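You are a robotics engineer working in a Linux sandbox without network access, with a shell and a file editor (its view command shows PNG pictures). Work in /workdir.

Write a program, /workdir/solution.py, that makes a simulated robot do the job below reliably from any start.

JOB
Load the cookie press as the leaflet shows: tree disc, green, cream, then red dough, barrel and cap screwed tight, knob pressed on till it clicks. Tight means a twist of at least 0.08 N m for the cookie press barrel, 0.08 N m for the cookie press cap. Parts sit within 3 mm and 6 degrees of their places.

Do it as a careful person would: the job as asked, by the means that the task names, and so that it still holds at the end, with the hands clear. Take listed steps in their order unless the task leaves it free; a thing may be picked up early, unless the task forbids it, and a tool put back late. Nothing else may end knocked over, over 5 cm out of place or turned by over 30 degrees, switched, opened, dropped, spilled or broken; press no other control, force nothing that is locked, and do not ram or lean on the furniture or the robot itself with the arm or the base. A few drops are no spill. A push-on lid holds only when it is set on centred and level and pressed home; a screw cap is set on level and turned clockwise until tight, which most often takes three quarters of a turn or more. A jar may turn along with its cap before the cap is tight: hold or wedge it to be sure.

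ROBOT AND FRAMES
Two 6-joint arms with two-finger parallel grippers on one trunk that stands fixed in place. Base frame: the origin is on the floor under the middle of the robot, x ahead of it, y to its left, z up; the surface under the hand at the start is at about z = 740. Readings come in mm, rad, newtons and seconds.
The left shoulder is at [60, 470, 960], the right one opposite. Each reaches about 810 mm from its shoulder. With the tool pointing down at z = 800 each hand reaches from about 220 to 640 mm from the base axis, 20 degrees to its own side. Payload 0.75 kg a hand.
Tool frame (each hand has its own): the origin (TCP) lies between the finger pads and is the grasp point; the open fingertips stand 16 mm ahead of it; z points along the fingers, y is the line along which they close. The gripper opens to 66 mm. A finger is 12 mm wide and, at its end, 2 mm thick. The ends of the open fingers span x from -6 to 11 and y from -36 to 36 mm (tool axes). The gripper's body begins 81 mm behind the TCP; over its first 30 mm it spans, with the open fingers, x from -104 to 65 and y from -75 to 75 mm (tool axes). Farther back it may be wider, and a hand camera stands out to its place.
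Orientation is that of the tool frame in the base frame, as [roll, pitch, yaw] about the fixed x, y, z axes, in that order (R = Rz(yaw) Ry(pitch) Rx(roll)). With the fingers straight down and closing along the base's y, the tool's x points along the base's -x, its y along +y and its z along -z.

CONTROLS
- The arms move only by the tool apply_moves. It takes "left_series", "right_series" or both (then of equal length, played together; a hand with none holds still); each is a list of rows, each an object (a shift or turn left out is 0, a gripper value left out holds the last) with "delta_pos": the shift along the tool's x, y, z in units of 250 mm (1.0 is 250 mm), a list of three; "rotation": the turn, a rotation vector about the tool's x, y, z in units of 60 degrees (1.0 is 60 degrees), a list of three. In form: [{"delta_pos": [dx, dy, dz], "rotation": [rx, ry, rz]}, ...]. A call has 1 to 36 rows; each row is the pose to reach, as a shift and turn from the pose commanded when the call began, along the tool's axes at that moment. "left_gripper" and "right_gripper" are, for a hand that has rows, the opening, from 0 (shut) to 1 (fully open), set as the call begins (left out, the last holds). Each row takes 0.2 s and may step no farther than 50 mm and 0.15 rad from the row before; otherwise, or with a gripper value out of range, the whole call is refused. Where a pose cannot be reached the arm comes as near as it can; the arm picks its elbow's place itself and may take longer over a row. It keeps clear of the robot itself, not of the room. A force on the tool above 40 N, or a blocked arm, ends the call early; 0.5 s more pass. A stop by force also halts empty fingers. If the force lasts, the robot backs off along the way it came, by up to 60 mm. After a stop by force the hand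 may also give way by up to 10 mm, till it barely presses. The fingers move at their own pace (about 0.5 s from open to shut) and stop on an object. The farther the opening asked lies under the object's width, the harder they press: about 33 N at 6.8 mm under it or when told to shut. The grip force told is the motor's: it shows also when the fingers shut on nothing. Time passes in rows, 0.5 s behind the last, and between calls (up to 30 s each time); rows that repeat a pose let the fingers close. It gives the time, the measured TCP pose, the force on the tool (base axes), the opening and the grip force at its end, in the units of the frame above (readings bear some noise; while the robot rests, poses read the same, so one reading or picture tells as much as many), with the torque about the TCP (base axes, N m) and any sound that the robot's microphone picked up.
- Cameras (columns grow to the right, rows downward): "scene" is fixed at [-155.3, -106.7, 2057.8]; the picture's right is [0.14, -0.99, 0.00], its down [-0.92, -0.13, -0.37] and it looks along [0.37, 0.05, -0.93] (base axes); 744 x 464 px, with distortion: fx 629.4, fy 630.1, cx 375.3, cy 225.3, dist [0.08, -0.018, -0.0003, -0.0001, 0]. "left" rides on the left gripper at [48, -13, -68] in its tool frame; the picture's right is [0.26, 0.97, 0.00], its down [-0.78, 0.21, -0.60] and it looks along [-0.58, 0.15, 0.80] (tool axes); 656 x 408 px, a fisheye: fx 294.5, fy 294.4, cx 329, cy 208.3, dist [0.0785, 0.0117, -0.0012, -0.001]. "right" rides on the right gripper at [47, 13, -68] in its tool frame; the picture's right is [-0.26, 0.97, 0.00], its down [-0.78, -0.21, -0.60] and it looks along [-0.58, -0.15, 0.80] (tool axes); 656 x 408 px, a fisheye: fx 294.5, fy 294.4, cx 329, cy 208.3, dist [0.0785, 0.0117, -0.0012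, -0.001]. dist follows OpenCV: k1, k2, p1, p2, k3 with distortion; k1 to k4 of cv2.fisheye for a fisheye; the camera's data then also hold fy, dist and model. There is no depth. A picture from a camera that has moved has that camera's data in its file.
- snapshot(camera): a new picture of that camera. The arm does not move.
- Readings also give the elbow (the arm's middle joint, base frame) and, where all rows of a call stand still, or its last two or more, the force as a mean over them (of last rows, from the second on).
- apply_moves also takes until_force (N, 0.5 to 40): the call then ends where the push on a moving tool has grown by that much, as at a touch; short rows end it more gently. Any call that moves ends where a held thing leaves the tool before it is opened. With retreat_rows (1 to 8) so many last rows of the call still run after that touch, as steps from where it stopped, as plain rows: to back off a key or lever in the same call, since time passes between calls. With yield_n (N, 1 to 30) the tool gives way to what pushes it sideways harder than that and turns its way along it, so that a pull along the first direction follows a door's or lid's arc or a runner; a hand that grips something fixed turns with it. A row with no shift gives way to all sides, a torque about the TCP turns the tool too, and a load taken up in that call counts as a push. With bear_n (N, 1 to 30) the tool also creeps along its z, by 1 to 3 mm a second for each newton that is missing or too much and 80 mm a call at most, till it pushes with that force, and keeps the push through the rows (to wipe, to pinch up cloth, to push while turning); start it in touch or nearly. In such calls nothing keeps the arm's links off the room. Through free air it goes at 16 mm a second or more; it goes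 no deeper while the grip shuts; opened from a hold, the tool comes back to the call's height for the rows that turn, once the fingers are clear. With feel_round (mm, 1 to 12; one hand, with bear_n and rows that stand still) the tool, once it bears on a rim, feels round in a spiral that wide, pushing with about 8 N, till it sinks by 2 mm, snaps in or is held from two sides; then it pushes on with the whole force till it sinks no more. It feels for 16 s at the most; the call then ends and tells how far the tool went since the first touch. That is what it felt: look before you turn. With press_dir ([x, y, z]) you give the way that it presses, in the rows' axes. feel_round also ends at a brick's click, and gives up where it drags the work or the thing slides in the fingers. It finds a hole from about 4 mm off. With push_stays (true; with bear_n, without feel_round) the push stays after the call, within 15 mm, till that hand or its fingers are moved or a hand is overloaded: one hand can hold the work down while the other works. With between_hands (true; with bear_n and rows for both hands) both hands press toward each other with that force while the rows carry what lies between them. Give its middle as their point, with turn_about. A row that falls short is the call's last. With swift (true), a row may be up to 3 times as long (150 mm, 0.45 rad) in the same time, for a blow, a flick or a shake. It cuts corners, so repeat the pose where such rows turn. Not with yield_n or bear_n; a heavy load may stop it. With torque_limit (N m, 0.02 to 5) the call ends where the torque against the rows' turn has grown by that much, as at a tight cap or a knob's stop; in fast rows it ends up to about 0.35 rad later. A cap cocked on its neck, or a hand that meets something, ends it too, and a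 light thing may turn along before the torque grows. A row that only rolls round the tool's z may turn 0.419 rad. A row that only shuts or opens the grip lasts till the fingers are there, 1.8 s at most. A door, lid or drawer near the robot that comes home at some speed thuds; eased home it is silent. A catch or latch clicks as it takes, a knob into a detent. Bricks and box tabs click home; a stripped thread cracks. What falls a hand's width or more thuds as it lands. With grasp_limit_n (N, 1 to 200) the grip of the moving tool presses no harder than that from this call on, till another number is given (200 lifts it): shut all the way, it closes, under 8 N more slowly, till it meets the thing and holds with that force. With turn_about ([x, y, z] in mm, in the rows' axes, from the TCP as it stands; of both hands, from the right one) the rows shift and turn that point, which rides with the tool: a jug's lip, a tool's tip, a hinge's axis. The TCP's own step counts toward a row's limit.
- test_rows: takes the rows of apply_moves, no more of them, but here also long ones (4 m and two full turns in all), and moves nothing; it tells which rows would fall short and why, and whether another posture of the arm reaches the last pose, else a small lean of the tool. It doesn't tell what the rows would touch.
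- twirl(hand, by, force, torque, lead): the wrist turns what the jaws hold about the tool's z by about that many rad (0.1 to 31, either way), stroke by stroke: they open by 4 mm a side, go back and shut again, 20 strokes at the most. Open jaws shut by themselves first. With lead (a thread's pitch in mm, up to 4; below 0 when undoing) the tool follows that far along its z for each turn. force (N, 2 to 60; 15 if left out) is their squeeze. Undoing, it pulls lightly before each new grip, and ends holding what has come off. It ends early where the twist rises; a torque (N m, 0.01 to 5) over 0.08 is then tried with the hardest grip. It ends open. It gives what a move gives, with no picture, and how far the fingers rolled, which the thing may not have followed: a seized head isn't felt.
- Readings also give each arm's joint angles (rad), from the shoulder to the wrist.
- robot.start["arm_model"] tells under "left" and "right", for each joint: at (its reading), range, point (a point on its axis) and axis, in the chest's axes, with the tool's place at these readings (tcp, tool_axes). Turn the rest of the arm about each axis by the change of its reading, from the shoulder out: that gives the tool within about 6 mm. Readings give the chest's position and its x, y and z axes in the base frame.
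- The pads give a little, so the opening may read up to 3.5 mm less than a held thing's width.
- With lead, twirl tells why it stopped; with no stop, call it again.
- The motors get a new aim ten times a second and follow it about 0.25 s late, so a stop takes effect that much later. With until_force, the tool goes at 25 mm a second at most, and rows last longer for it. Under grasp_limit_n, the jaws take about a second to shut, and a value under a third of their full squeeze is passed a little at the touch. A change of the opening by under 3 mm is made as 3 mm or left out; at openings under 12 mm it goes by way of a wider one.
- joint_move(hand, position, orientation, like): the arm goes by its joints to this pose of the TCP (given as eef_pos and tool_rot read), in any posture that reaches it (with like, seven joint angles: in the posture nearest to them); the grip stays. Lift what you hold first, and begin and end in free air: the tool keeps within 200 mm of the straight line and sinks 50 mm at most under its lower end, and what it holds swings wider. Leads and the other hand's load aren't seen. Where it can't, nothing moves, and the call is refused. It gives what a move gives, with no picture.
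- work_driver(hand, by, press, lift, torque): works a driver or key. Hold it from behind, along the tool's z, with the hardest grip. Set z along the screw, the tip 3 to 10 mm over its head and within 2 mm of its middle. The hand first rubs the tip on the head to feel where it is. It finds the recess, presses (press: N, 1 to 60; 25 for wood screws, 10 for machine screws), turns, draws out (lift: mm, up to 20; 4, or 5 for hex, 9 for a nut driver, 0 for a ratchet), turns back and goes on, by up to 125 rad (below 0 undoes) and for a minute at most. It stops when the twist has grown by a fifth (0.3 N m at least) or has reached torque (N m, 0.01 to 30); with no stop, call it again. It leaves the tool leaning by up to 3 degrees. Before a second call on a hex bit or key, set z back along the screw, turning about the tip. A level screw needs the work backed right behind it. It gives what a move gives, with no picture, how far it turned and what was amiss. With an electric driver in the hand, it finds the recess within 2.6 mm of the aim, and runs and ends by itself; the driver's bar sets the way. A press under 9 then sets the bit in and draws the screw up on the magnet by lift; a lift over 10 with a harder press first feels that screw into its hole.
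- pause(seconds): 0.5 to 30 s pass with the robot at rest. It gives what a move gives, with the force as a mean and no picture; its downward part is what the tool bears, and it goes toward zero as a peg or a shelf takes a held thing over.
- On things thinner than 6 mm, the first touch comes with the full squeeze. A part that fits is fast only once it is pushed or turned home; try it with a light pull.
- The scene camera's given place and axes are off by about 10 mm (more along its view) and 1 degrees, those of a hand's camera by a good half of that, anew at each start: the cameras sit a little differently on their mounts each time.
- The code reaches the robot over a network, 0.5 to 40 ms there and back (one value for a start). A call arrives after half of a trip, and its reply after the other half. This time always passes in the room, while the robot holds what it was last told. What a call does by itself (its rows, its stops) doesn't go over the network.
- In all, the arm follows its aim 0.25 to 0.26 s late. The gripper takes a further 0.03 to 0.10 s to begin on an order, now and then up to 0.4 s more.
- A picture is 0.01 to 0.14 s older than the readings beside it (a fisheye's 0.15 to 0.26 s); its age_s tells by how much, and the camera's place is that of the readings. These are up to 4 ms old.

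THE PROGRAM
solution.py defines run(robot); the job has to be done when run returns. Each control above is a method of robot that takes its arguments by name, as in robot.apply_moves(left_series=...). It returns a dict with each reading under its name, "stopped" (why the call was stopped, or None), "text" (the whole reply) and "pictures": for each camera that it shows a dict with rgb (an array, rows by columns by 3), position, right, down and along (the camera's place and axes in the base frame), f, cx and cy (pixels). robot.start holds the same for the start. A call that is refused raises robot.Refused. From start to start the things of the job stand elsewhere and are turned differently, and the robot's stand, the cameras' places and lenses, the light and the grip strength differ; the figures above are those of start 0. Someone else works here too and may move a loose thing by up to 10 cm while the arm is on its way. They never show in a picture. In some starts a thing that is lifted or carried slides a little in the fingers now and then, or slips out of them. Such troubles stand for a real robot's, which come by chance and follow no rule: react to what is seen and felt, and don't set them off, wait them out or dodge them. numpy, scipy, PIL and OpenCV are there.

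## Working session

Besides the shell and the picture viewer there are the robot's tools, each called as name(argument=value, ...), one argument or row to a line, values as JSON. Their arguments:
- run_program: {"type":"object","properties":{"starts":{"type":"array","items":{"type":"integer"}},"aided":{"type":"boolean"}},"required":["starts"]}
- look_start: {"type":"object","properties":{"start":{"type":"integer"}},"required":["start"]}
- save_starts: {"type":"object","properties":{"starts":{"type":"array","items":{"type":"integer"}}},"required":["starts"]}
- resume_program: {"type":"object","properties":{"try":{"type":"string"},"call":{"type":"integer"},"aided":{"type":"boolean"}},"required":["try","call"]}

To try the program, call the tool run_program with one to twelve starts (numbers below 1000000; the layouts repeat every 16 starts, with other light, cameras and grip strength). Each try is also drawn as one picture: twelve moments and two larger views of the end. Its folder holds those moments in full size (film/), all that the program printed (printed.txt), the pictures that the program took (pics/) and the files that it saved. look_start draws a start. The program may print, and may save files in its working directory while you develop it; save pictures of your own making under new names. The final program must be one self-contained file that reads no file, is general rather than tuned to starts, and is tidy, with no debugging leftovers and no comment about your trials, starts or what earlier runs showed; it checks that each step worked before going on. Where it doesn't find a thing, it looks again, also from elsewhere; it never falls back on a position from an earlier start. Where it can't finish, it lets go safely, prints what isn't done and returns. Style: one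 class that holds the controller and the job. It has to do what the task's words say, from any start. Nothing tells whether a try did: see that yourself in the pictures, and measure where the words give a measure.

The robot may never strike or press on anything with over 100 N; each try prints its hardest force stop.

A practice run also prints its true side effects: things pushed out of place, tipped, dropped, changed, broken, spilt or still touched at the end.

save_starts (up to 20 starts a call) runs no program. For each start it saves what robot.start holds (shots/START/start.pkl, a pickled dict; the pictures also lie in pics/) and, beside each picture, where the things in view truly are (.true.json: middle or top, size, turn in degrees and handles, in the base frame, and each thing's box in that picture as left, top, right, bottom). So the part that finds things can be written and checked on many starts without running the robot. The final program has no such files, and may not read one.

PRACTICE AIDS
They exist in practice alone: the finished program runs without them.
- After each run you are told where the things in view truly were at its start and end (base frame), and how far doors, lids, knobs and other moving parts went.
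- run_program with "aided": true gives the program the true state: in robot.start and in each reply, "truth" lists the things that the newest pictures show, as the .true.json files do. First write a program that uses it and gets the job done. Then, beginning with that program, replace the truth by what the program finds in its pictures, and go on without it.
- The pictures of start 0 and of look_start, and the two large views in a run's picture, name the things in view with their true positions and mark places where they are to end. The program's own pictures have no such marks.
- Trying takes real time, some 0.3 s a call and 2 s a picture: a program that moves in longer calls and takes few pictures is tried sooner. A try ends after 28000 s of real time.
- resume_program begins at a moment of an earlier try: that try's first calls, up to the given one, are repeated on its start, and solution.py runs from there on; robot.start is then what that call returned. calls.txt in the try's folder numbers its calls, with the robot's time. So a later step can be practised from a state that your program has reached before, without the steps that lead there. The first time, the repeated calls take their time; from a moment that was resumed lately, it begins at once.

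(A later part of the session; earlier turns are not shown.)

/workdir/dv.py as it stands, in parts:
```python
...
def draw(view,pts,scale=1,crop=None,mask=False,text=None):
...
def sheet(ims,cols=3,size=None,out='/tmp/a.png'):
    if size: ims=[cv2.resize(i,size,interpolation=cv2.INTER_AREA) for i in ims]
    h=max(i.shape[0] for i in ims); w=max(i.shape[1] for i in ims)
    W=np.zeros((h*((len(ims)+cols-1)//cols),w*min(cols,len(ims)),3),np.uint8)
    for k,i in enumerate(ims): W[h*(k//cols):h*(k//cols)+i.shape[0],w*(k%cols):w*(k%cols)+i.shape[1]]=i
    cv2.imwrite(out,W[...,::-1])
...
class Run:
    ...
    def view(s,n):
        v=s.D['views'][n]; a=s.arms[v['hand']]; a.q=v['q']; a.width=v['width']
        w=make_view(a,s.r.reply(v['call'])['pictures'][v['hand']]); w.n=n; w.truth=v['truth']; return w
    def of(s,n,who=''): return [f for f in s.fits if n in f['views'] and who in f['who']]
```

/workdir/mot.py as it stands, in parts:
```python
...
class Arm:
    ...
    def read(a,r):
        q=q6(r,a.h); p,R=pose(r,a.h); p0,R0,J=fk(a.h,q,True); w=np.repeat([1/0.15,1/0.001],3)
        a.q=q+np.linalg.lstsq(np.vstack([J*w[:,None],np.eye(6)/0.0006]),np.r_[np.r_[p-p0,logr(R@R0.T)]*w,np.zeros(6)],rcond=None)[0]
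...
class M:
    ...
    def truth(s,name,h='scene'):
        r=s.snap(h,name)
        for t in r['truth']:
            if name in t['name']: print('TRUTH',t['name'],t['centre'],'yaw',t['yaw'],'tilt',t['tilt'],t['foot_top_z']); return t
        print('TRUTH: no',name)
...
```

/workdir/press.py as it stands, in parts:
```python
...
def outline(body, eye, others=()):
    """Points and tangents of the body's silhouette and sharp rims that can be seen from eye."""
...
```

run_program(
  starts=[48,57,58,59,60,61,62,63],
  aided=true,
)

```text
start 48: the program ran to its end; ended at 1147 s after 657 calls; force stops 0; side effects: none; picture: runs/044_start48/film.png
truly, at the start (base frame, mm): cookie press foot middle [456.0, 66.0, 764.0], turned 44.0 degrees; tree disc middle [284.0, 237.0, 761.0], turned -50.0 degrees; chilled green dough middle [286.0, -287.0, 764.0], turned 69.0 degrees; chilled cream dough middle [223.0, -379.0, 764.0], turned 76.0 degrees; chilled red dough middle [367.0, -135.0, 764.0], turned -33.0 degrees; cookie press plunger middle [502.0, -222.0, 800.0], turned -163.0 degrees; cookie press barrel middle [499.0, 208.0, 772.0], turned 123.0 degrees; cookie press cap middle [447.0, -356.0, 763.0], turned 107.0 degrees; cookie press knob middle [405.0, 321.0, 764.0], turned -21.0 degrees; flower disc middle [285.0, 152.0, 761.0], turned -50.0 degrees; star disc middle [283.0, 322.0, 761.0], turned -50.0 degrees; blue work board middle [356.0, -7.0, 750.0], turned -90.0 degrees; cookie press leaflet middle [685.0, 18.0, 873.0], turned -89.0 degrees
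truly, at the end (base frame, mm): cookie press foot middle [293.0, -47.0, 764.0], turned -91.0 degrees; tree disc middle [292.0, -47.0, 762.0], turned 140.0 degrees; chilled green dough middle [293.0, -46.0, 778.0], turned 27.0 degrees; chilled cream dough middle [293.0, -46.0, 806.0], turned 18.0 degrees; chilled red dough middle [293.0, -46.0, 834.0], turned -109.0 degrees; cookie press plunger middle [293.0, -48.0, 898.0], turned 141.0 degrees; cookie press barrel middle [293.0, -47.0, 827.0], turned -10.0 degrees; cookie press cap middle [293.0, -47.0, 890.0], turned 40.0 degrees; cookie press knob middle [293.0, -48.0, 950.0], turned 163.0 degrees; star disc middle [283.0, 322.0, 761.0], turned -50.0 degrees; flower disc middle [285.0, 152.0, 761.0], turned -50.0 degrees
The cookie press is loaded.
1147.1 real 1753

start 57: the program ran to its end; ended at 1750 s after 888 calls; force stops 0; side effects: none; picture: runs/044_start57/film.png
truly, at the start (base frame, mm): cookie press foot middle [447.0, -76.0, 764.0], turned 46.0 degrees; tree disc middle [371.0, 168.0, 761.0], turned -50.0 degrees; chilled green dough middle [311.0, -67.0, 764.0], turned -112.0 degrees; chilled cream dough middle [423.0, -228.0, 764.0], turned 149.0 degrees; chilled red dough middle [485.0, -357.0, 764.0], turned 78.0 degrees; cookie press plunger middle [511.0, -263.0, 800.0], turned -151.0 degrees; cookie press barrel middle [585.0, -54.0, 772.0], turned -172.0 degrees; cookie press cap middle [560.0, -348.0, 763.0], turned -175.0 degrees; cookie press knob middle [550.0, 233.0, 764.0], turned -158.0 degrees; flower disc middle [372.0, 83.0, 761.0], turned -50.0 degrees; blue work board middle [443.0, -77.0, 750.0], turned -90.0 degrees; star disc middle [371.0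, 253.0, 761.0], turned -50.0 degrees
truly, at the end (base frame, mm): cookie press foot middle [407.0, -104.0, 764.0], turned 131.0 degrees; tree disc middle [407.0, -105.0, 762.0], turned 42.0 degrees; chilled green dough middle [407.0, -106.0, 778.0], turned 18.0 degrees; chilled cream dough middle [406.0, -104.0, 806.0], turned -166.0 degrees; chilled red dough middle [406.0, -104.0, 834.0], turned 13.0 degrees; cookie press plunger middle [407.0, -105.0, 898.0], turned 138.0 degrees; cookie press barrel middle [407.0, -104.0, 827.0], turned -114.0 degrees; cookie press cap middle [407.0, -104.0, 890.0], turned -36.0 degrees; cookie press knob middle [407.0, -105.0, 950.0], turned 51.0 degrees; star disc middle [371.0, 253.0, 761.0], turned -50.0 degrees
Stopped, as a pose is out of reach. Not fitted: knob.
1749.7 real 2468

start 58: the program ran to its end; ended at 1665 s after 871 calls; force stops 0; side effects: none; picture: runs/044_start58/film.png
truly, at the start (base frame, mm): cookie press foot middle [589.0, 210.0, 764.0], turned -155.0 degrees; tree disc middle [421.0, 383.0, 761.0], turned -48.0 degrees; chilled green dough middle [398.0, -252.0, 764.0], turned 13.0 degrees; chilled cream dough middle [339.0, -22.0, 764.0], turned -166.0 degrees; chilled red dough middle [455.0, -87.0, 764.0], turned 76.0 degrees; cookie press plunger middle [631.0, 67.0, 800.0], turned -158.0 degrees; cookie press barrel middle [639.0, 444.0, 772.0], turned 148.0 degrees; cookie press cap middle [559.0, -181.0, 763.0], turned -123.0 degrees; cookie press knob middle [573.0, 430.0, 764.0], turned 177.0 degrees; flower disc middle [423.0, 298.0, 761.0], turned -48.0 degrees; blue work board middle [498.0, 140.0, 750.0], turned -88.0 degrees; star disc middle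 [419.0, 468.0, 761.0], turned -48.0 degrees
truly, at the end (base frame, mm): cookie press foot middle [416.0, -150.0, 764.0], turned 22.0 degrees; chilled green dough middle [418.0, -150.0, 778.0], turned -62.0 degrees; chilled cream dough middle [416.0, -151.0, 806.0], turned -65.0 degrees; chilled red dough middle [417.0, -151.0, 834.0], turned 177.0 degrees; cookie press plunger middle [416.0, -151.0, 898.0], turned 85.0 degrees; cookie press barrel middle [416.0, -150.0, 827.0], turned -87.0 degrees; cookie press cap middle [416.0, -150.0, 890.0], turned 17.0 degrees; cookie press knob middle [416.0, -151.0, 950.0], turned 55.0 degrees; star disc middle [419.0, 467.0, 761.0], turned -48.0 degrees; flower disc middle [423.0, 297.0, 761.0], turned -48.0 degrees
The cookie press is loaded.
1664.9 real 2397

start 59: the program ran to its end; ended at 975 s after 544 calls; force stops 0; side effects: none; picture: runs/044_start59/film.png
truly, at the start (base frame, mm): cookie press foot middle [333.0, 47.0, 764.0], turned 103.0 degrees; tree disc middle [285.0, 245.0, 761.0], turned -50.0 degrees; chilled green dough middle [344.0, -299.0, 764.0], turned -24.0 degrees; chilled cream dough middle [236.0, -2.0, 764.0], turned 25.0 degrees; chilled red dough middle [340.0, -90.0, 764.0], turned -118.0 degrees; cookie press plunger middle [419.0, -351.0, 800.0], turned 86.0 degrees; cookie press barrel middle [499.0, 69.0, 772.0], turned 160.0 degrees; cookie press cap middle [494.0, -77.0, 763.0], turned 118.0 degrees; cookie press knob middle [470.0, 356.0, 764.0], turned -177.0 degrees; blue work board middle [355.0, 0.0, 750.0], turned -90.0 degrees; flower disc middle [285.0, 160.0, 761.0], turned -50.0 degrees; star disc middle [285.0, 330.0, 761.0],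 turned -50.0 degrees; cookie press leaflet middle [662.0, 54.0, 873.0], turned -87.0 degrees
truly, at the end (base frame, mm): cookie press foot middle [418.0, -169.0, 764.0], turned -48.0 degrees; chilled green dough middle [417.0, -168.0, 778.0], turned 4.0 degrees; chilled cream dough middle [418.0, -169.0, 806.0], turned -47.0 degrees; chilled red dough middle [418.0, -169.0, 834.0], turned 139.0 degrees; cookie press plunger middle [418.0, -168.0, 898.0], turned 15.0 degrees; cookie press barrel middle [418.0, -169.0, 827.0], turned 147.0 degrees; cookie press cap middle [418.0, -169.0, 890.0], turned -16.0 degrees; cookie press knob middle [418.0, -168.0, 950.0], turned 54.0 degrees; star disc middle [285.0, 330.0, 761.0], turned -50.0 degrees; flower disc middle [285.0, 160.0, 761.0], turned -50.0 degrees
The cookie press is loaded.
975.4 real 1433

start 60: the program ran to its end; ended at 1033 s after 481 calls; force stops 1, the hardest at 43 N; side effects: none; picture: runs/044_start60/film.png
truly, at the start (base frame, mm): cookie press foot middle [340.0, -17.0, 764.0], turned 153.0 degrees; tree disc middle [285.0, 195.0, 761.0], turned -50.0 degrees; chilled green dough middle [377.0, -244.0, 764.0], turned -1.0 degrees; chilled cream dough middle [222.0, -334.0, 764.0], turned 57.0 degrees; chilled red dough middle [341.0, -409.0, 764.0], turned -5.0 degrees; cookie press plunger middle [480.0, -122.0, 800.0], turned 98.0 degrees; cookie press barrel middle [485.0, -20.0, 772.0], turned 67.0 degrees; cookie press cap middle [504.0, -388.0, 763.0], turned 93.0 degrees; cookie press knob middle [383.0, 274.0, 764.0], turned -50.0 degrees; flower disc middle [285.0, 110.0, 761.0], turned -50.0 degrees; blue work board middle [355.0, -50.0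, 750.0], turned -90.0 degrees; star disc middle [285.0, 280.0, 761.0], turned -50.0 degrees; cookie press leaflet middle [662.0, -56.0, 873.0], turned -86.0 degrees
truly, at the end (base frame, mm): cookie press foot middle [345.0, -18.0, 764.0], turned 90.0 degrees; tree disc middle [344.0, -18.0, 762.0], turned -26.0 degrees; chilled green dough middle [302.0, -130.0, 764.0], turned -72.0 degrees; chilled cream dough middle [222.0, -334.0, 764.0], turned 57.0 degrees; chilled red dough middle [341.0, -409.0, 764.0], turned -5.0 degrees; cookie press plunger middle [480.0, -122.0, 800.0], turned 98.0 degrees; cookie press barrel middle [307.0, -60.0, 813.0], turned -177.0 degrees; cookie press cap middle [504.0, -388.0, 763.0], turned 93.0 degrees; cookie press knob middle [383.0, 274.0, 764.0], turned -50.0 degrees; star disc middle [285.0, 280.0, 761.0], turned -50.0 degrees
Stopped, as the green is not in the hand. Not fitted: green, cream, red, plunger, cap, knob.
1032.5 real 1852

start 61: the program ran to its end; ended at 1175 s after 610 calls; force stops 0; side effects: none; picture: runs/044_start61/film.png
truly, at the start (base frame, mm): cookie press foot middle [362.0, 20.0, 764.0], turned 38.0 degrees; tree disc middle [328.0, 298.0, 761.0], turned -49.0 degrees; chilled green dough middle [267.0, -125.0, 764.0], turned 118.0 degrees; chilled cream dough middle [321.0, -330.0, 764.0], turned -13.0 degrees; chilled red dough middle [402.0, -355.0, 760.0], turned -40.0 degrees; cookie press plunger middle [466.0, 212.0, 800.0], turned 23.0 degrees; cookie press barrel middle [550.0, 98.0, 772.0], turned -24.0 degrees; cookie press cap middle [468.0, -252.0, 763.0], turned -83.0 degrees; cookie press knob middle [522.0, 378.0, 764.0], turned 144.0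 degrees; flower disc middle [329.0, 213.0, 761.0], turned -49.0 degrees; blue work board middle [402.0, 55.0, 750.0], turned -89.0 degrees; star disc middle [326.0, 383.0, 761.0], turned -49.0 degrees
truly, at the end (base frame, mm): cookie press foot middle [401.0, -121.0, 764.0], turned 74.0 degrees; tree disc middle [401.0, -122.0, 762.0], turned 114.0 degrees; chilled green dough middle [402.0, -120.0, 893.0], turned 18.0 degrees; chilled cream dough middle [321.0, -330.0, 764.0], turned -13.0 degrees; chilled red dough middle [402.0, -356.0, 760.0], turned -42.0 degrees; cookie press plunger middle [466.0, 212.0, 800.0], turned 23.0 degrees; cookie press barrel middle [401.0, -121.0, 827.0], turned -3.0 degrees; cookie press cap middle [468.0, -252.0, 763.0], turned -83.0 degrees; cookie press knob middle [522.0, 378.0, 764.0], turned 144.0 degrees; star disc middle [326.0, 383.0, 761.0], turned -49.0 degrees; flower disc middle [329.0, 213.0, 761.0], turned -49.0 degrees
Stopped, as the foot is not where it was. Not fitted: green, cream, red, plunger, cap, knob.
1175.2 real 1712

start 62: the program ran to its end; ended at 1611 s after 699 calls; force stops 0; side effects: press barrel is still touched; picture: runs/044_start62/film.png
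truly, at the start (base frame, mm): cookie press foot middle [401.0, -5.0, 764.0], turned 116.0 degrees; tree disc middle [381.0, 239.0, 761.0], turned -50.0 degrees; chilled green dough middle [479.0, -221.0, 764.0], turned -7.0 degrees; chilled cream dough middle [417.0, -180.0, 764.0], turned 37.0 degrees; chilled red dough middle [276.0, -167.0, 760.0], turned -117.0 degrees; cookie press plunger middle [602.0, 4.0, 800.0], turned 103.0 degrees; cookie press barrel middle [547.0, 242.0, 772.0], turned -136.0 degrees; cookie press cap middle [576.0, -315.0, 763.0], turned 51.0 degrees; cookie press knob middle [578.0, 332.0, 764.0], turned -71.0 degrees; flower disc middle [381.0, 154.0, 761.0], turned -50.0 degrees; star disc middle [381.0, 324.0, 761.0], turned -50.0 degrees; blue work board middle [452.0, -6.0, 750.0], turned -90.0 degrees
truly, at the end (base frame, mm): cookie press foot middle [222.0, -75.0, 747.0], turned 43.0 degrees; tree disc middle [222.0, -75.0, 745.0], turned 132.0 degrees; chilled green dough middle [217.0, -75.0, 760.0], turned -32.0 degrees; chilled cream dough middle [209.0, -75.0, 786.0], turned -169.0 degrees; chilled red dough middle [202.0, -75.0, 813.0], turned -51.0 degrees; cookie press plunger middle [602.0, 4.0, 800.0], turned 103.0 degrees; cookie press barrel middle [205.0, -75.0, 807.0], turned -145.0 degrees; cookie press cap middle [576.0, -315.0, 763.0], turned 51.0 degrees; cookie press knob middle [578.0, 332.0, 764.0], turned -71.0 degrees; star disc middle [381.0, 324.0, 761.0], turned -50.0 degrees; flower disc middle [381.0, 154.0, 761.0], turned -50.0 degrees
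Stopped, as stopped in row 25 (right hand): the arm was blocked (arm near the robot's body); the commanded pose is now the measured one. Not fitted: red, plunger, cap, knob.
1610.8 real 3131

start 63: the program ran to its end; ended at 1220 s after 702 calls; force stops 0; side effects: none; picture: runs/044_start63/film.png
truly, at the start (base frame, mm): cookie press foot middle [394.0, 41.0, 764.0], turned 158.0 degrees; tree disc middle [335.0, 295.0, 761.0], turned -50.0 degrees; chilled green dough middle [283.0, 82.0, 764.0], turned 51.0 degrees; chilled cream dough middle [376.0, -65.0, 764.0], turned 6.0 degrees; chilled red dough middle [210.0, -142.0, 758.0], turned 89.0 degrees; cookie press plunger middle [517.0, 85.0, 800.0], turned -69.0 degrees; cookie press barrel middle [525.0, 206.0, 772.0], turned -156.0 degrees; cookie press cap middle [490.0, -67.0, 763.0], turned 88.0 degrees; cookie press knob middle [535.0, 360.0, 764.0], turned -174.0 degrees; blue work board middle [405.0, 50.0, 750.0], turned -90.0 degrees; flower disc middle [335.0, 210.0, 761.0], turned -50.0 degrees; star disc middle [335.0, 380.0, 761.0], turned -50.0 degrees; cookie press leaflet middle [719.0, 78.0, 873.0], turned -85.0 degrees
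truly, at the end (base frame, mm): cookie press foot middle [341.0, -223.0, 764.0], turned 58.0 degrees; chilled green dough middle [340.0, -224.0, 778.0], turned -149.0 degrees; chilled cream dough middle [341.0, -225.0, 806.0], turned -74.0 degrees; chilled red dough middle [341.0, -225.0, 834.0], turned 27.0 degrees; cookie press plunger middle [341.0, -224.0, 898.0], turned 165.0 degrees; cookie press barrel middle [341.0, -223.0, 827.0], turned -178.0 degrees; cookie press cap middle [341.0, -223.0, 890.0], turned -35.0 degrees; cookie press knob middle [341.0, -224.0, 950.0], turned 116.0 degrees; star disc middle [335.0, 380.0, 761.0], turned -50.0 degrees; flower disc middle [335.0, 210.0, 761.0], turned -50.0 degrees
Stopped, as the foot is not where it was. Not fitted: knob.
1220.2 real 1797
```

```bash
cd /workdir; grep -n "fit_knob" runs/044_start57/log.txt | head -3; cut -c1-170 runs/044_start57/log.txt | grep -v 'truth in hand\|ease\|grip' | awk '/> fit_knob/{f=1} f' | head -90
```

```text
499: 591 1064.4  > fit_knob knob
556: 658 1187.1  ! fit_knob knob Trouble('a pose is out of reach')
562: 696 1279.1  > fit_knob knob
 591 1064.4  > fit_knob knob
 591 1064.4    > move_press 
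 591 1064.4    = at_seat plunger -> [416.7 -96.8 848.2] t0.4 m0.48 rise -0.4
 591 1064.4    = plan knob False -> hop(left g20 lean20 -> [331.6 -12.9 750. ] t0.0) 
 591 1064.4    > pick knob hop(left g20 lean20 -> [331.6 -12.9 750. ] t0.0)
 594 1074.3      = refit knob [v106] -> [557.  240.9 749.2] t0.0 m0.59 
 596 1077.0      = refit knob [v107] 4.00 -> [557.9 241.5 748.5] t0.0 m0.51 
 601 1083.7    > put left hop(left g20 lean20 -> [331.6 -12.9 750. ] t0.0)
 604 1089.8      = gauge left [v108]  [12.7  0.4 30.1] lean20.1 mid [ 7.7  0.3 16.4] m0.57
 609 1096.3    = plan knob False -> hop(right g0 lean0 -> None) 
 609 1096.3    > pick knob hop(right g0 lean0 -> None)
 612 1108.6         TRUTH knob [322. -18. 788.] -> [319. -17. 764.] tilt 0 (v109)
 612 1108.6      = refit knob [v109] -> [327.9 -11.2 749.3] t0.0 m0.73 
 614 1111.2      = refit knob [v110] 4.00 -> [327.4 -11.  748.7] t0.0 m0.62 
 619 1117.5    > present right [416.  -96.6 948.2]
 623 1125.2      = gauge right [v111,v112]  [ 3.6 -0.  31.2] lean2.3 mid [ 3.  -0.1 16.7] m0.76
 623 1125.2      = refit foot [v112] -> [417.4 -97.3 750.8] t0.6 m0.67 
 623 1125.2    = present  -> [[416.  -96.6 948.2],.] 
 623 1125.2    > enter right [416.  -96.6 948.2] . 6
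 627 1134.4      = sink right 942.21 0.00 -> 7.85 
 633 1147.7      = sink right 942.21 0.00 -> 1.70 
 634 1149.2    = sink right 939.21 -> 0.56 
 634 1149.2    > take_hold right knob
 634 1149.2    > clamp_rod left
 645 1168.2    = bear right 8  z 936.5 F [7.6, 8.4, 16.1]
 646 1169.3    = bear right 12  z 936.5 F [0.3, -0.4, 15.1]
 647 1170.5    HEARD heard: snap
 647 1170.5    = bear right 16  z 935.4 F [6.4, 4.4, 21.6]
 651 1174.0    > unclamp_rod left
 658 1187.1    > inspect right
 658 1187.1    ! inspect right Trouble('a pose is out of reach')
 658 1187.1  ! fit_knob knob Trouble('a pose is out of reach')
 658 1187.1  > recover a pose is out of reach knob
 658 1187.1    > free_hands 
 658 1187.1    > look_round 
 661 1195.0         TRUTH knob [ 407. -103.  953.] -> [ 407. -105.  950.] tilt 0 (v114)
 696 1279.1      = locate [flower,star,foot] [v114,v115,v116,v117] -> [] 
 696 1279.1  > fit_knob knob
 696 1279.1    > inspect right
 696 1279.1    ! inspect right Trouble('a pose is out of reach')
 696 1279.1  ! fit_knob knob Trouble('a pose is out of reach')
 696 1279.1  > recover a pose is out of reach knob
 696 1279.1    > free_hands 
 696 1279.1    > look_round 
 734 1371.2      = locate [flower,star,foot] [v131,v132,v133,v134] -> [] 
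 734 1371.2  > fit_knob knob
 734 1371.2    > inspect right
 734 1371.2    ! inspect right Trouble('a pose is out of reach')
 734 1371.2  ! fit_knob knob Trouble('a pose is out of reach')
 734 1371.2  > recover a pose is out of reach knob
 734 1371.2    > free_hands 
 734 1371.2    > look_round 
 772 1463.6      = locate [flower,star,foot] [v148,v149,v150,v151] -> [] 
 772 1463.6  > fit_knob knob
 772 1463.6    > inspect right
 772 1463.6    ! inspect right Trouble('a pose is out of reach')
 772 1463.6  ! fit_knob knob Trouble('a pose is out of reach')
 772 1463.6  > recover a pose is out of reach knob
 772 1463.6    > free_hands 
 772 1463.6    > look_round 
 810 1556.2      = locate [flower,star,foot] [v165,v166,v167,v168] -> [] 
 810 1556.2  > fit_knob knob
 810 1556.2    > inspect right
 810 1556.2    ! inspect right Trouble('a pose is out of reach')
 810 1556.2  ! fit_knob knob Trouble('a pose is out of reach')
 810 1556.2  > recover a pose is out of reach knob
 810 1556.2    > free_hands 
 810 1556.2    > look_round 
 848 1648.4      = locate [flower,star,foot] [v182,v183,v184,v185] -> [] 
 848 1648.4  > fit_knob knob
 848 1648.4    > inspect right
 848 1648.4    ! inspect right Trouble('a pose is out of reach')
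 848 1648.4  ! fit_knob knob Trouble('a pose is out of reach')
 848 1648.4  > recover a pose is out of reach knob
 848 1648.4    > free_hands 
 848 1648.4    > look_round 
 886 1741.8      = locate [flower,star,foot] [v199,v200,v201,v202] -> [] 
 886 1741.8  > fit_knob knob
 886 1741.8    > inspect right
 886 1741.8    ! inspect right Trouble('a pose is out of reach')
 886 1741.8  ! fit_knob knob Trouble('a pose is out of reach')
 886 1741.8  > stand_down 
 886 1741.8    > free_hands 
 888 1749.7  DONE
```

```bash
cd /workdir && cut -c1-170 runs/044_start63/log.txt | grep -v 'truth in hand\|ease\|grip' | awk '/> fit_knob/{f=1} f' | tail -n +18 | head -70
```

```text
 594 1063.8    = present  -> [[ 341.  -219.7  947.8],.] 
 594 1063.8    > enter right [ 341.  -219.7  947.8] . 6
 600 1077.2      = sink right 941.77 0.00 -> -0.59 
 601 1078.7    = sink right 938.77 -> 1.08 
 601 1078.7    > take_hold right knob
 601 1078.7    > clamp_rod left
 612 1097.9    = bear right 8  z 938.4 F [1.4, 1.9, 12.5]
 613 1099.0    = bear right 12  z 938.1 F [2.5, 1.0, 17.8]
 614 1100.2    HEARD heard: snap
 614 1100.2    = bear right 16  z 937.2 F [2.9, 0.9, 20.2]
 618 1103.6    > unclamp_rod left
 625 1116.0    > inspect right
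 627 1117.7         TRUTH plunger [ 341. -222.  896.] -> [ 341. -224.  898.] tilt 0 (v118)
 627 1117.7      = refit foot [v118] 14.00 -> [ 346.2 -215.   750.9] t0.4 m0.33 
 629 1119.2      = refit foot [v118,v119] 1.00 -> [ 347.2 -216.1  750.9] t0.5 m0.26 
 631 1120.7      = refit foot [v118,v119,v120] 1.00 -> [ 348.  -216.9  750.7] t0.6 m0.30 
 631 1120.7    = at_seat knob -> [ 344.4 -219.2  927.7] t0.2 m0.32 rise -8.5
 631 1120.7    = seated knob -> False 
 631 1120.7    = in_mouth knob -> False 
 631 1120.7  ! fit_knob knob Trouble('the knob is not at its seat')
 631 1120.7  > recover the knob is not at its seat knob
 631 1120.7    > free_hands 
 631 1120.7    > inspect right
 633 1122.5      ! refit foot [v121] 14.00 Lost('the foot is not where it was')
 633 1122.5    ! inspect right Lost('the foot is not where it was')
 633 1122.5  ! recover the knob is not at its seat knob Lost('the foot is not where it was')
 633 1122.5  > recover the foot is not where it was knob
 633 1122.5    > free_hands 
 633 1122.5    > look_for foot
 641 1134.0      = locate [foot] [v122,v123,v124,v125] -> [] 
 641 1134.0  > fit_knob knob
 641 1134.0    > move_press 
 641 1134.0    > inspect right
 643 1137.2      = refit foot [v126] 14.00 -> [ 348.2 -209.5  751.4] t0.3 m0.27 
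 645 1138.7      ! refit foot [v126,v127] 1.00 Lost('the foot is not where it was')
 645 1138.7    ! inspect right Lost('the foot is not where it was')
 645 1138.7  ! fit_knob knob Lost('the foot is not where it was')
 645 1138.7  > recover the foot is not where it was knob
 645 1138.7    > free_hands 
 646 1141.2    > look_for foot
 654 1152.2      = locate [foot] [v128,v129,v130,v131] -> [] 
 654 1152.2  > fit_knob knob
 654 1152.2    > move_press 
 654 1152.2    > inspect right
 656 1155.3      = refit foot [v132] 14.00 -> [ 348.3 -210.8  750.9] t0.2 m0.31 
 658 1156.8      = refit foot [v132,v133] 1.00 -> [ 348.7 -210.9  751.6] t0.2 m0.26 
 660 1158.3      ! refit foot [v132,v133,v134] 1.00 Lost('the foot is not where it was')
 660 1158.3    ! inspect right Lost('the foot is not where it was')
 660 1158.3  ! fit_knob knob Lost('the foot is not where it was')
 660 1158.3  > recover the foot is not where it was knob
 660 1158.3    > free_hands 
 661 1160.7    > look_for foot
 669 1171.7      = locate [foot] [v135,v136,v137,v138] -> [] 
 669 1171.7  > fit_knob knob
 669 1171.7    > move_press 
 669 1171.7    > inspect right
 671 1174.9      = refit foot [v139] 14.00 -> [ 348.3 -209.1  751.1] t0.2 m0.30 
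 673 1176.4      ! refit foot [v139,v140] 1.00 Lost('the foot is not where it was')
 673 1176.4    ! inspect right Lost('the foot is not where it was')
 673 1176.4  ! fit_knob knob Lost('the foot is not where it was')
 673 1176.4  > recover the foot is not where it was knob
 673 1176.4    > free_hands 
 674 1178.7    > look_for foot
 682 1189.5      = locate [foot] [v141,v142,v143,v144] -> [] 
 682 1189.5  > fit_knob knob
 682 1189.5    > move_press 
 682 1189.5    > inspect right
 684 1192.6      = refit foot [v145] 14.00 -> [ 348.2 -209.7  751.5] t0.2 m0.29 
 686 1194.1      ! refit foot [v145,v146] 1.00 Lost('the foot is not where it was')
 686 1194.1    ! inspect right Lost('the foot is not where it was')
```

```bash
cd /workdir && cat > /tmp/t17.py <<'E'
from dv import *
R=Run(sys.argv[1]); ims=[]
for n in map(int,sys.argv[2:]):
    v=R.view(n); F=R.of(n)
    P=[outline(f['result'],v.eye)[0] for f in F[-2:]]
    ims.append(draw(v,P,1,text='v%d %s'%(n,' '.join('%s %.2f'%(f['who'].split('/')[0],f['match']) for f in F[-2:]))))
sheet(ims,3 if len(ims)>4 else 2)
E
./py /tmp/t17.py runs/044_start63 117 118 119 120; cut -c1-170 runs/044_start60/log.txt | grep -v 'truth in hand\|ease\|grip' | tail -n +14 | head -150
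```

```text
      barrel [537.5 -46.1 772.8] t89.6 m0.43 real 150
  60  124.2  > fit_disc disc
  60  124.2    > inspect left
  62  141.1      = refit foot [v24] 14.00 -> [333.4 -17.2 750.1] t0.0 m0.51 
  64  142.5      = refit foot [v24,v25] 1.00 -> [333.6 -17.3 750.6] t0.1 m0.55 
  66  143.9      = refit foot [v24,v25,v26] 1.00 -> [333.8 -17.3 751.1] t0.1 m0.53 
  66  143.9    = plan disc False -> hop(left g0 lean0 -> None) 
  66  143.9    > pick disc hop(left g0 lean0 -> None)
  68  147.4      = refit disc [v27] -> [278.8 194.7 760.2] t0.0 m0.70 
  70  150.0      = refit disc [v28] 4.00 -> [278.7 195.1 760.2] t0.0 m0.62 
  75  157.4    > present left [333.8 -17.3 784.1]
  79  163.7      = gauge left [v29,v30]  [ 3.6  0.1 13.1] lean-0.5 mid [ 3.7  0.1 11.6] m0.73
  79  163.7      = refit foot [v30] -> [333.6 -17.  751. ] t0.1 m0.70 
  79  163.7    = present  -> [[333.8 -17.3 784.1],.] 
  87  178.2    > inspect left
  89  179.9         TRUTH disc [339. -33. 812.] -> [341. -18. 762.] tilt 0 (v31)
  89  179.9      = refit foot [v31] 14.00 -> [333.6 -17.5 750.5] t0.1 m0.59 
  91  181.3      = refit foot [v31,v32] 1.00 -> [333.5 -17.5 750.8] t0.2 m0.62 
  93  182.7      = refit foot [v31,v32,v33] 1.00 -> [333.6 -17.4 751. ] t0.2 m0.55 
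  93  182.7    = at_seat disc -> [335.  -16.2 771.9] t9.0 m0.37 rise 9.9
  93  182.7    = seated disc -> False 
  93  182.7    = in_mouth disc -> True 
  93  182.7    > tamp left 14
 111  204.1    > inspect left
 113  208.2      = refit foot [v34] 14.00 -> [333.6 -17.8 750.5] t0.2 m0.57 
 115  209.6      = refit foot [v34,v35] 1.00 -> [333.7 -17.9 750.5] t0.2 m0.63 
 117  211.0      = refit foot [v34,v35,v36] 1.00 -> [333.8 -17.7 750.8] t0.3 m0.57 
 117  211.0    = at_seat disc -> [335.  -18.5 771.9] t12.3 m0.33 rise 10.2
 117  211.0    = seated disc -> False 
 117  211.0    = in_mouth disc -> True 
 117  211.0    > tamp left 14
 135  232.2    > inspect left
 137  236.3      = refit foot [v37] 14.00 -> [333.6 -17.5 750.2] t0.3 m0.56 
 139  237.7      = refit foot [v37,v38] 1.00 -> [333.7 -17.9 750.2] t0.3 m0.60 
 141  239.1      = refit foot [v37,v38,v39] 1.00 -> [333.8 -17.7 750.7] t0.3 m0.54 
 141  239.1    = at_seat disc -> [334.  -17.8 763.2] t3.6 m0.50 rise 1.6
 141  239.1    = in_mouth disc -> True 
 141  239.1    = seated disc -> True 
 141  239.1  > fit_barrel barrel
 141  239.1    = plan barrel True -> hop(left g23 lean-60 -> [468.5 218.7 750. ] t0.0) 
 141  239.1    > pick barrel hop(left g23 lean-60 -> [468.5 218.7 750. ] t0.0)
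 143  243.9      = refit barrel [v40] -> [536.2 -44.7 775.2] t89.6 m0.44 
 145  246.5      = refit barrel [v41] 4.00 -> [535.3 -44.4 774.8] t89.5 m0.46 
 150  253.1    > put left hop(left g23 lean-60 -> [468.5 218.7 750. ] t0.0)
 153  261.3      = gauge left [v42]  [-59.2   0.2  52.1] lean-59.2 mid [-5.5 -0.1 20.1] m0.35
 158  267.9    = plan barrel True -> hop(left g0 lean0 -> None) 
 158  267.9    > pick barrel hop(left g0 lean0 -> None)
 160  274.4         TRUTH barrel [475. 217. 830.] -> [475. 216. 813.] tilt 180 (v43)
 160  274.4      = refit barrel [v43] -> [466.8 215.6 749.5] t0.1 m0.55 
 162  277.0      = refit barrel [v44] 4.00 -> [465.8 216.3 750.1] t0.1 m0.43 
 167  283.6    > present left [333.9 -17.8 778.7]
 171  290.2      = gauge left [v45,v46]  [ -0.2  -1.3 121.6] lean-0.2 mid [-0.  -0.8 59.2] m0.37
 171  290.2      = refit foot [v46] -> [334.7 -18.6 752.5] t0.3 m0.70 
 171  290.2    = present  -> [[334.8 -18.8 780.5],.] 
 171  290.2    > enter left [334.8 -18.8 780.5] . 6
 176  301.6      = sink left 774.49 0.00 -> 6.05 
 187  326.7      = sink left 774.49 0.00 -> 2.83 
 187  326.7    > take_hold left barrel
 187  326.7    > screw_down left
 188  327.8      = bear left 12  z 765.4 F [1.4, 0.1, 7.1]
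 189  329.9         twist lag 14 z 764.9 w 44.2
 190  332.0         twist lag 9 z 765.1 w 44.2
 191  334.1         twist lag 12 z 764.8 w 44.2
 199  350.5      = bear left 12  z 762.4 F [2.1, -5.3, 16.0]
 200  352.6         twist lag 25 z 761.2 w 43.2
 201  354.8         twist lag 24 z 761.0 w 43.2
 202  356.9         twist lag 18 z 760.0 w 42.8
 203  359.0         twist lag 21 z 759.1 w 42.5
 204  359.9    = screw_down  -> True 
 204  359.9    > foot_follows left
 207  362.7         TRUTH foot [340. -18. 764.] -> [346. -17. 764.] tilt 0 (v47)
 207  362.7         TRUTH disc [341. -18. 762.] -> [346. -17. 762.] tilt 0 (v47)
 210  367.0    = foot_follows  -> True 
 213  369.7  > fit_dough green
 213  369.7    > move_press 
 213  369.7      = plan foot False -> hop(right g17 lean0 -> [288.7 -81.5 750. ] t0.0) 
 213  369.7      > pick foot hop(right g17 lean0 -> [288.7 -81.5 750. ] t0.0)
 216  381.6           TRUTH barrel [345. -17. 853.] -> [345. -17. 826.] tilt 180 (v48)
 216  381.6        = refit foot [v48] -> [337.5 -15.  752.9] t0.2 m0.32 
 218  384.2        = refit foot [v49] 4.00 -> [337.7 -18.7 751.3] t0.5 m0.46 
 223  390.8      > put right hop(right g17 lean0 -> [288.7 -81.5 750. ] t0.0)
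 226  397.3           TRUTH disc [345. -16. 762.] -> [343. -19. 762.] tilt 0 (v50)
 226  397.3           TRUTH barrel [345. -17. 826.] -> [295. -80. 846.] tilt 180 (v50)
 226  397.3        = gauge right [v50]  [  3.    0.8 115.7] lean0.2 mid [ 2.8  0.4 46.2] m0.26
 231  403.8    > inspect right
 233  407.3         TRUTH barrel [295. -80. 846.] -> [296. -82. 813.] tilt 180 (v51)
 233  407.3      ! refit foot [v51] 14.00 Lost('the foot is not where it was')
 233  407.3    ! inspect right Lost('the foot is not where it was')
 233  407.3  ! fit_dough green Lost('the foot is not where it was')
 233  407.3  > recover the foot is not where it was green
 233  407.3    > free_hands 
 234  409.6    > look_for foot
 242  421.0      = locate [foot] [v52,v53,v54,v55] -> [foot] 
 242  421.0      > look_round 
 284  556.9        = locate [flower,star,green,red] [v56,v57,v58,v59] -> [foot] 
 326  697.2        = locate [foot] [v56,v57,v58,v59] -> [] 
 326  697.2  > fit_dough green
 326  697.2    > move_press 
 326  697.2    > inspect right
 328  731.7      = refit foot [v92] 14.00 -> [337.5 -20.9 750.1] t0.1 m0.63 
 330  733.2      = refit foot [v92,v93] 1.00 -> [337.4 -21.1 750.3] t0.2 m0.59 
 332  734.6      = refit foot [v92,v93,v94] 1.00 -> [337.4 -21.  750.5] t0.3 m0.58 
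 332  734.6    = plan green True -> hop(right g0 lean0 -> None) 
 332  734.6    > pick green hop(right g0 lean0 -> None)
 334  738.2      = refit green [v95] -> [ 371.9 -245.3  750.2] t0.0 m0.68 
 336  740.8      = refit green [v96] 4.00 -> [ 371.7 -245.6  750.8] t0.0 m0.64 
 341  749.0    > present right [337.4 -21.8 889.5]
 345  755.7      = gauge right [v97,v98]  [-0.6  0.2 32.4] lean0.3 mid [-0.7  0.2 18.4] m0.43
 345  755.7      = refit foot [v98] -> [336.7 -22.1 751. ] t0.4 m0.63 
 345  755.7    = present  -> [[337.4 -21.8 889.5],.] 
 345  755.7    > enter right [337.4 -21.8 889.5] . 6
 361  793.1    ! enter right [337.4 -21.8 889.5] . 6 Trouble("the arm doesn't come to rest over the press")
 361  793.1  ! fit_dough green Trouble("the arm doesn't come to rest over the press")
 361  793.1  > recover the arm doesn't come to rest over the press green
 361  793.1    > free_hands 
 362  795.3      = plan green -> hop(right g0 lean0 -> [ 288.7 -141.5  750. ] t0.0) 
 362  795.3      > put right hop(right g0 lean0 -> [ 288.7 -141.5  750. ] t0.0)
 365  801.5        ! gauge right [v99] Trouble('the green is not in the hand')
 365  801.5      ! put right hop(right g0 lean0 -> [ 288.7 -141.5  750. ] t0.0) Trouble('the green is not in the hand')
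 365  801.5    ! free_hands  Trouble('the green is not in the hand')
 365  801.5  ! recover the arm doesn't come to rest over the press green Trouble('the green is not in the hand')
 365  801.5  > recover the green is not in the hand green
 365  801.5    > free_hands 
 367  803.0      STOPPED stopped in row 1 (right hand): the force on the tool passed its limit at 43 N (the readings are from after the stop); the commanded pose is now t
 369  804.4    ! free_hands  Trouble('stopped in row 1 (right hand): the force on the tool passed its limit at 43 N (the readings are from after the 
 369  804.4  ! recover the green is not in the hand green Trouble('stopped in row 1 (right hand): the force on the tool passed its limit at 43 N (the readings are from af
 369  804.4  > recover stopped in row 1 (right hand): the force on the tool passed its limit at 43 N (the readings are from after the stop); the commanded pose is now the
 369  804.4    > free_hands 
 370  806.5    > look_round 
 373  813.8         TRUTH green [ 300. -135.  804.] -> [ 302. -130.  764.] tilt 0 (v100)
 373  813.8         TRUTH barrel [297. -80. 813.] -> [301. -67. 813.] tilt 180 (v100)
 412  912.2      = locate [flower,star,green,red] [v100,v101,v102,v103] -> [] 
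 412  912.2  > fit_dough green
 412  912.2    > move_press 
 412  912.2    > inspect right
 414  918.1      = refit foot [v118] 14.00 -> [337.6 -21.  750. ] t0.3 m0.62 
 416  919.6      = refit foot [v118,v119] 1.00 -> [337.5 -21.1 750.1] t0.3 m0.59 
 418  921.0      = refit foot [v118,v119,v120] 1.00 -> [337.3 -20.9 750.7] t0.3 m0.55 
 418  921.0    = plan green True -> hop(right g0 lean0 -> None) 
 418  921.0    > pick green hop(right g0 lean0 -> None)
 420  926.4      = refit green [v121] -> [ 296.  -130.6  750.4] t0.0 m0.67 
 422  929.1         TRUTH barrel [301. -67. 813.] -> [302. -56. 815.] tilt 171 (v122)
 422  929.1      = refit green [v122] 4.00 -> [ 296.5 -129.9  750.9] t0.0 m0.61 
 426  937.2    ! pick green hop(right g0 lean0 -> None) Trouble('the green is not in the hand')
 426  937.2  ! fit_dough green Trouble('the green is not in the hand')
 426  937.2  > recover the green is not in the hand green
 426  937.2    > free_hands 
 429  941.9    > look_for green
 431  947.0         TRUTH barrel [302. -56. 815.] -> [302. -65. 813.] tilt 180 (v123)
 437  956.0      = locate [green] [v123,v124,v125,v126] -> [] 
```

View /tmp/a.png

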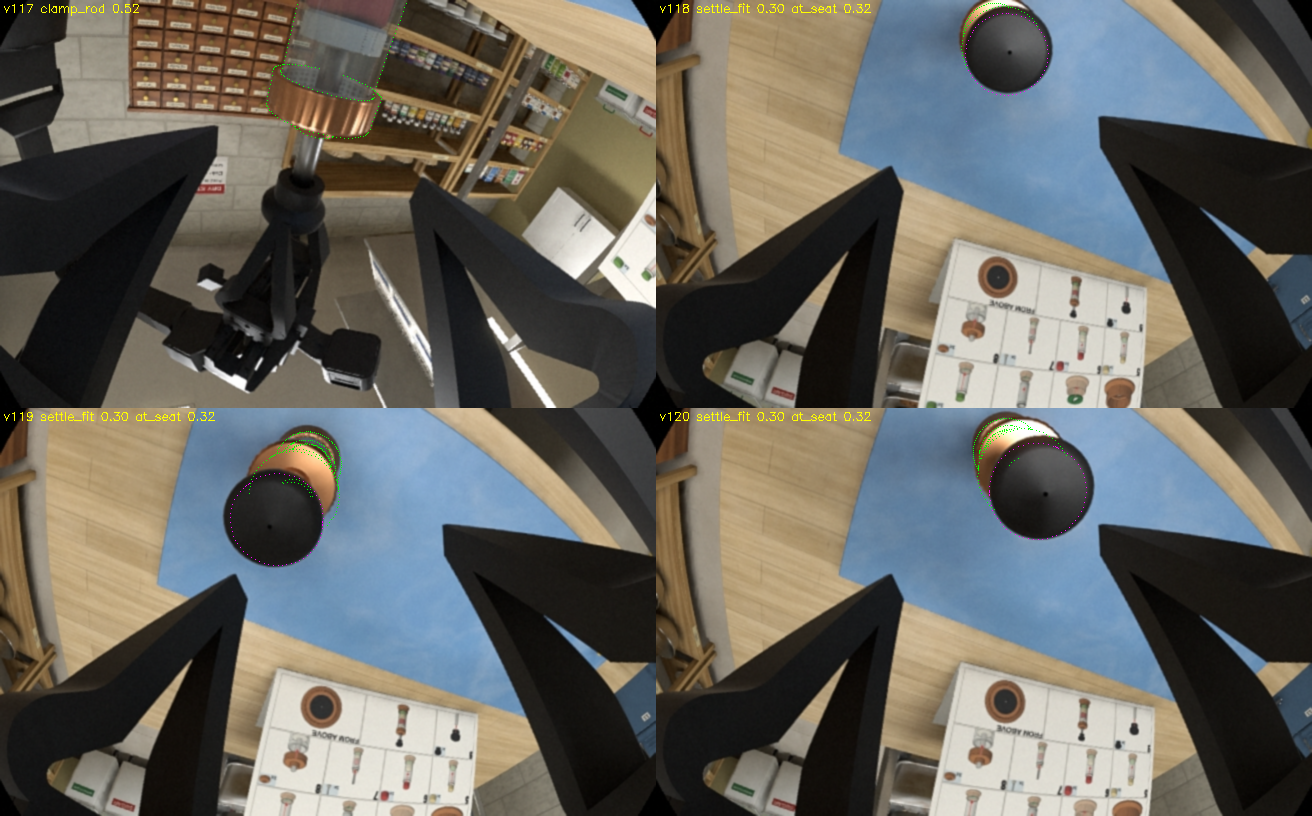

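```bash
cd /workdir && grep -n "foot_follows" -A4 runs/04[14]_start*/log.txt | grep "= foot_follows\|truth in hand\|TRUTH foot" | cut -c1-150; cat > /tmp/t18.py <<'E'
from dv import *
import re
ims=[]
for d in sorted(glob.glob('runs/04[14]_start*')):
    L=open(d+'/log.txt').read().splitlines(); R=None
    for i,l in enumerate(L):
        if '> foot_follows' in l:
            R=R or Run(d); c=int(l.split()[0]); n=[k for k,v in enumerate(R.D['views']) if v['call']>=c][0]; v=R.view(n)
            ims.append(draw(v,[],1.2,crop=(330,130,260,260),text='%s v%d foot z %s bar t%s'%(d[5:],n,v.truth.get('foot',{}).get('centre',[0]*3)[2],v.truth.get('barrel',{}).get('tilt'))))
sheet(ims,5)
E
./py /tmp/t18.py
```

```text
runs/041_start48/log.txt-110- 163  298.0         TRUTH foot [295.  19. 764.] -> [302.  24. 764.] tilt 0 (v44)
runs/041_start48/log.txt-112- 163  298.0         truth in hand [-5.4  0.7 58.7] tilt 180 w 44.4
runs/041_start48/log.txt:113: 163  298.0    = foot_follows  -> False 
runs/041_start48/log.txt-117- 167  310.3         truth in hand [-4.2  2.5 58. ] tilt 179 w 44.4
runs/041_start48/log.txt-234- 302  565.2         TRUTH foot [302.  24. 764.] -> [306.  33. 785.] tilt 0 (v59)
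runs/041_start48/log.txt-236- 302  565.2         truth in hand [-1.5 -1.7 54.5] tilt 0 w 44.1
runs/041_start48/log.txt:237: 305  569.4    = foot_follows  -> True 
runs/041_start53/log.txt-146- 214  380.1         TRUTH foot [380.  51. 764.] -> [385.  52. 788.] tilt 0 (v52)
runs/041_start53/log.txt-148- 214  380.1         truth in hand [-1.2 -3.  59.4] tilt 0 w 44.2
runs/041_start53/log.txt:149: 217  384.3    = foot_follows  -> True 
runs/041_start55/log.txt-109- 159  309.4         TRUTH foot [343.  -4. 764.] -> [352.   7. 764.] tilt 0 (v41)
runs/041_start55/log.txt-111- 159  309.4         truth in hand [-7.1  0.6 60. ] tilt 179 w 43.7
runs/041_start55/log.txt:112: 159  309.4    = foot_follows  -> False 
runs/041_start55/log.txt-116- 162  318.3         truth in hand [-7.2 -1.3 61.3] tilt 178 w 43.7
runs/041_start55/log.txt-207- 271  519.4         TRUTH foot [352.   7. 764.] -> [358.  16. 787.] tilt 0 (v56)
runs/041_start55/log.txt-209- 271  519.4         truth in hand [-5.3 -1.4 57.5] tilt 0 w 44.3
runs/041_start55/log.txt:210: 274  523.7    = foot_follows  -> True 
runs/041_start56/log.txt-113- 164  301.6         TRUTH foot [289.  -7. 764.] -> [295.  -1. 764.] tilt 0 (v43)
runs/041_start56/log.txt-115- 164  301.6         truth in hand [-3.6  0.7 68.5] tilt 178 w 44.8
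runs/041_start56/log.txt:116: 164  301.6    = foot_follows  -> False 
runs/041_start56/log.txt-120- 168  313.9         truth in hand [-2.2 -0.8 69.7] tilt 179 w 44.8
runs/041_start56/log.txt-217- 286  546.5         TRUTH foot [295.  -1. 764.] -> [299.   7. 786.] tilt 0 (v58)
runs/041_start56/log.txt-219- 286  546.5         truth in hand [-5.3 -1.4 46.3] tilt 0 w 44.3
runs/041_start56/log.txt:220: 289  550.8    = foot_follows  -> True 
runs/044_start48/log.txt-110- 163  298.3         TRUTH foot [296.  18. 764.] -> [300.  23. 764.] tilt 0 (v44)
runs/044_start48/log.txt-112- 163  298.3         truth in hand [-4.2  0.7 61.9] tilt 180 w 45.0
runs/044_start48/log.txt:113: 163  298.3    = foot_follows  -> False 
runs/044_start48/log.txt-117- 167  310.8         truth in hand [-1.7  2.3 62.6] tilt 179 w 44.7
runs/044_start48/log.txt-228- 303  547.9         TRUTH foot [300.  23. 764.] -> [303.  27. 787.] tilt 0 (v68)
runs/044_start48/log.txt-230- 303  547.9         truth in hand [-1.1 -1.6 61. ] tilt 0 w 43.9
runs/044_start48/log.txt:231: 306  552.0    = foot_follows  -> True 
runs/044_start57/log.txt-115- 168  320.4         TRUTH foot [322.  11. 764.] -> [340.  20. 764.] tilt 0 (v43)
runs/044_start57/log.txt-117- 168  320.4         truth in hand [-7.8  0.8 55.4] tilt 180 w 43.9
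runs/044_start57/log.txt:118: 168  320.4    = foot_follows  -> False 
runs/044_start57/log.txt-122- 171  331.9         truth in hand [-5.   0.2 55.7] tilt 179 w 43.9
runs/044_start57/log.txt-213- 281  537.7         TRUTH foot [340.  20. 764.] -> [349.  27. 787.] tilt 1 (v58)
runs/044_start57/log.txt-215- 281  537.7         truth in hand [-2.8 -3.5 51.1] tilt 1 w 44.2
runs/044_start57/log.txt:216: 284  541.9    = foot_follows  -> True 
runs/044_start58/log.txt-121- 177  332.0         TRUTH foot [379. 165. 764.] -> [382. 174. 764.] tilt 0 (v43)
runs/044_start58/log.txt-123- 177  332.0         truth in hand [-5.3  2.2 49.3] tilt 180 w 44.1
runs/044_start58/log.txt:124: 177  332.0    = foot_follows  -> False 
runs/044_start58/log.txt-128- 180  340.6         truth in hand [-3.7  2.  51.6] tilt 178 w 44.1
runs/044_start58/log.txt-272- 374  724.0         TRUTH foot [382. 174. 764.] -> [387. 180. 789.] tilt 0 (v83)
runs/044_start58/log.txt-274- 374  724.0         truth in hand [-3.4 -1.  55.6] tilt 0 w 45.1
runs/044_start58/log.txt:275: 377  728.3    = foot_follows  -> True 
runs/044_start59/log.txt-125- 185  359.4         TRUTH foot [333.  47. 764.] -> [333.  51. 785.] tilt 1 (v41)
runs/044_start59/log.txt-127- 185  359.4         truth in hand [-3.2 -0.9 50.6] tilt 1 w 44.8
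runs/044_start59/log.txt:128: 188  363.6    = foot_follows  -> True 
runs/044_start60/log.txt-125- 207  362.7         TRUTH foot [340. -18. 764.] -> [346. -17. 764.] tilt 0 (v47)
runs/044_start60/log.txt-127- 207  362.7         truth in hand [-12.3   1.   53.6] tilt 180 w 42.5
runs/044_start60/log.txt:128: 210  367.0    = foot_follows  -> True 
runs/044_start61/log.txt-144- 192  373.7         TRUTH foot [362.  20. 764.] -> [360.  29. 764.] tilt 0 (v40)
runs/044_start61/log.txt-146- 192  373.7         truth in hand [-4.   1.2 57. ] tilt 178 w 44.0
runs/044_start61/log.txt:147: 192  373.7    = foot_follows  -> False 
runs/044_start61/log.txt-241- 360  734.2         TRUTH foot [360.  29. 764.] -> [372.  35. 764.] tilt 0 (v95)
runs/044_start61/log.txt-243- 360  734.2         truth in hand [-7.8  1.1 57.2] tilt 179 w 44.0
runs/044_start61/log.txt:244: 360  734.2    = foot_follows  -> False 
runs/044_start61/log.txt-248- 363  742.7         truth in hand [-5.2 -1.7 55.6] tilt 179 w 44.0
runs/044_start61/log.txt-345- 480  959.9         TRUTH foot [372.  35. 764.] -> [382.  42. 785.] tilt 1 (v110)
runs/044_start61/log.txt-347- 480  959.9         truth in hand [-2.8 -2.6 60.2] tilt 1 w 44.0
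runs/044_start61/log.txt:348: 483  964.1    = foot_follows  -> True 
runs/044_start62/log.txt-201- 308  605.9         TRUTH foot [332.  50. 764.] -> [334.  56. 787.] tilt 0 (v79)
runs/044_start62/log.txt-203- 308  605.9         truth in hand [-1.1 -1.3 52.5] tilt 0 w 44.3
runs/044_start62/log.txt:204: 311  610.1    = foot_follows  -> True 
runs/044_start63/log.txt-115- 175  335.4         TRUTH foot [394.  41. 764.] -> [399.  57. 786.] tilt 0 (v41)
runs/044_start63/log.txt-117- 175  335.4         truth in hand [-4.1 -1.1 53.7] tilt 0 w 44.9
runs/044_start63/log.txt:118: 178  339.6    = foot_follows  -> True 
```

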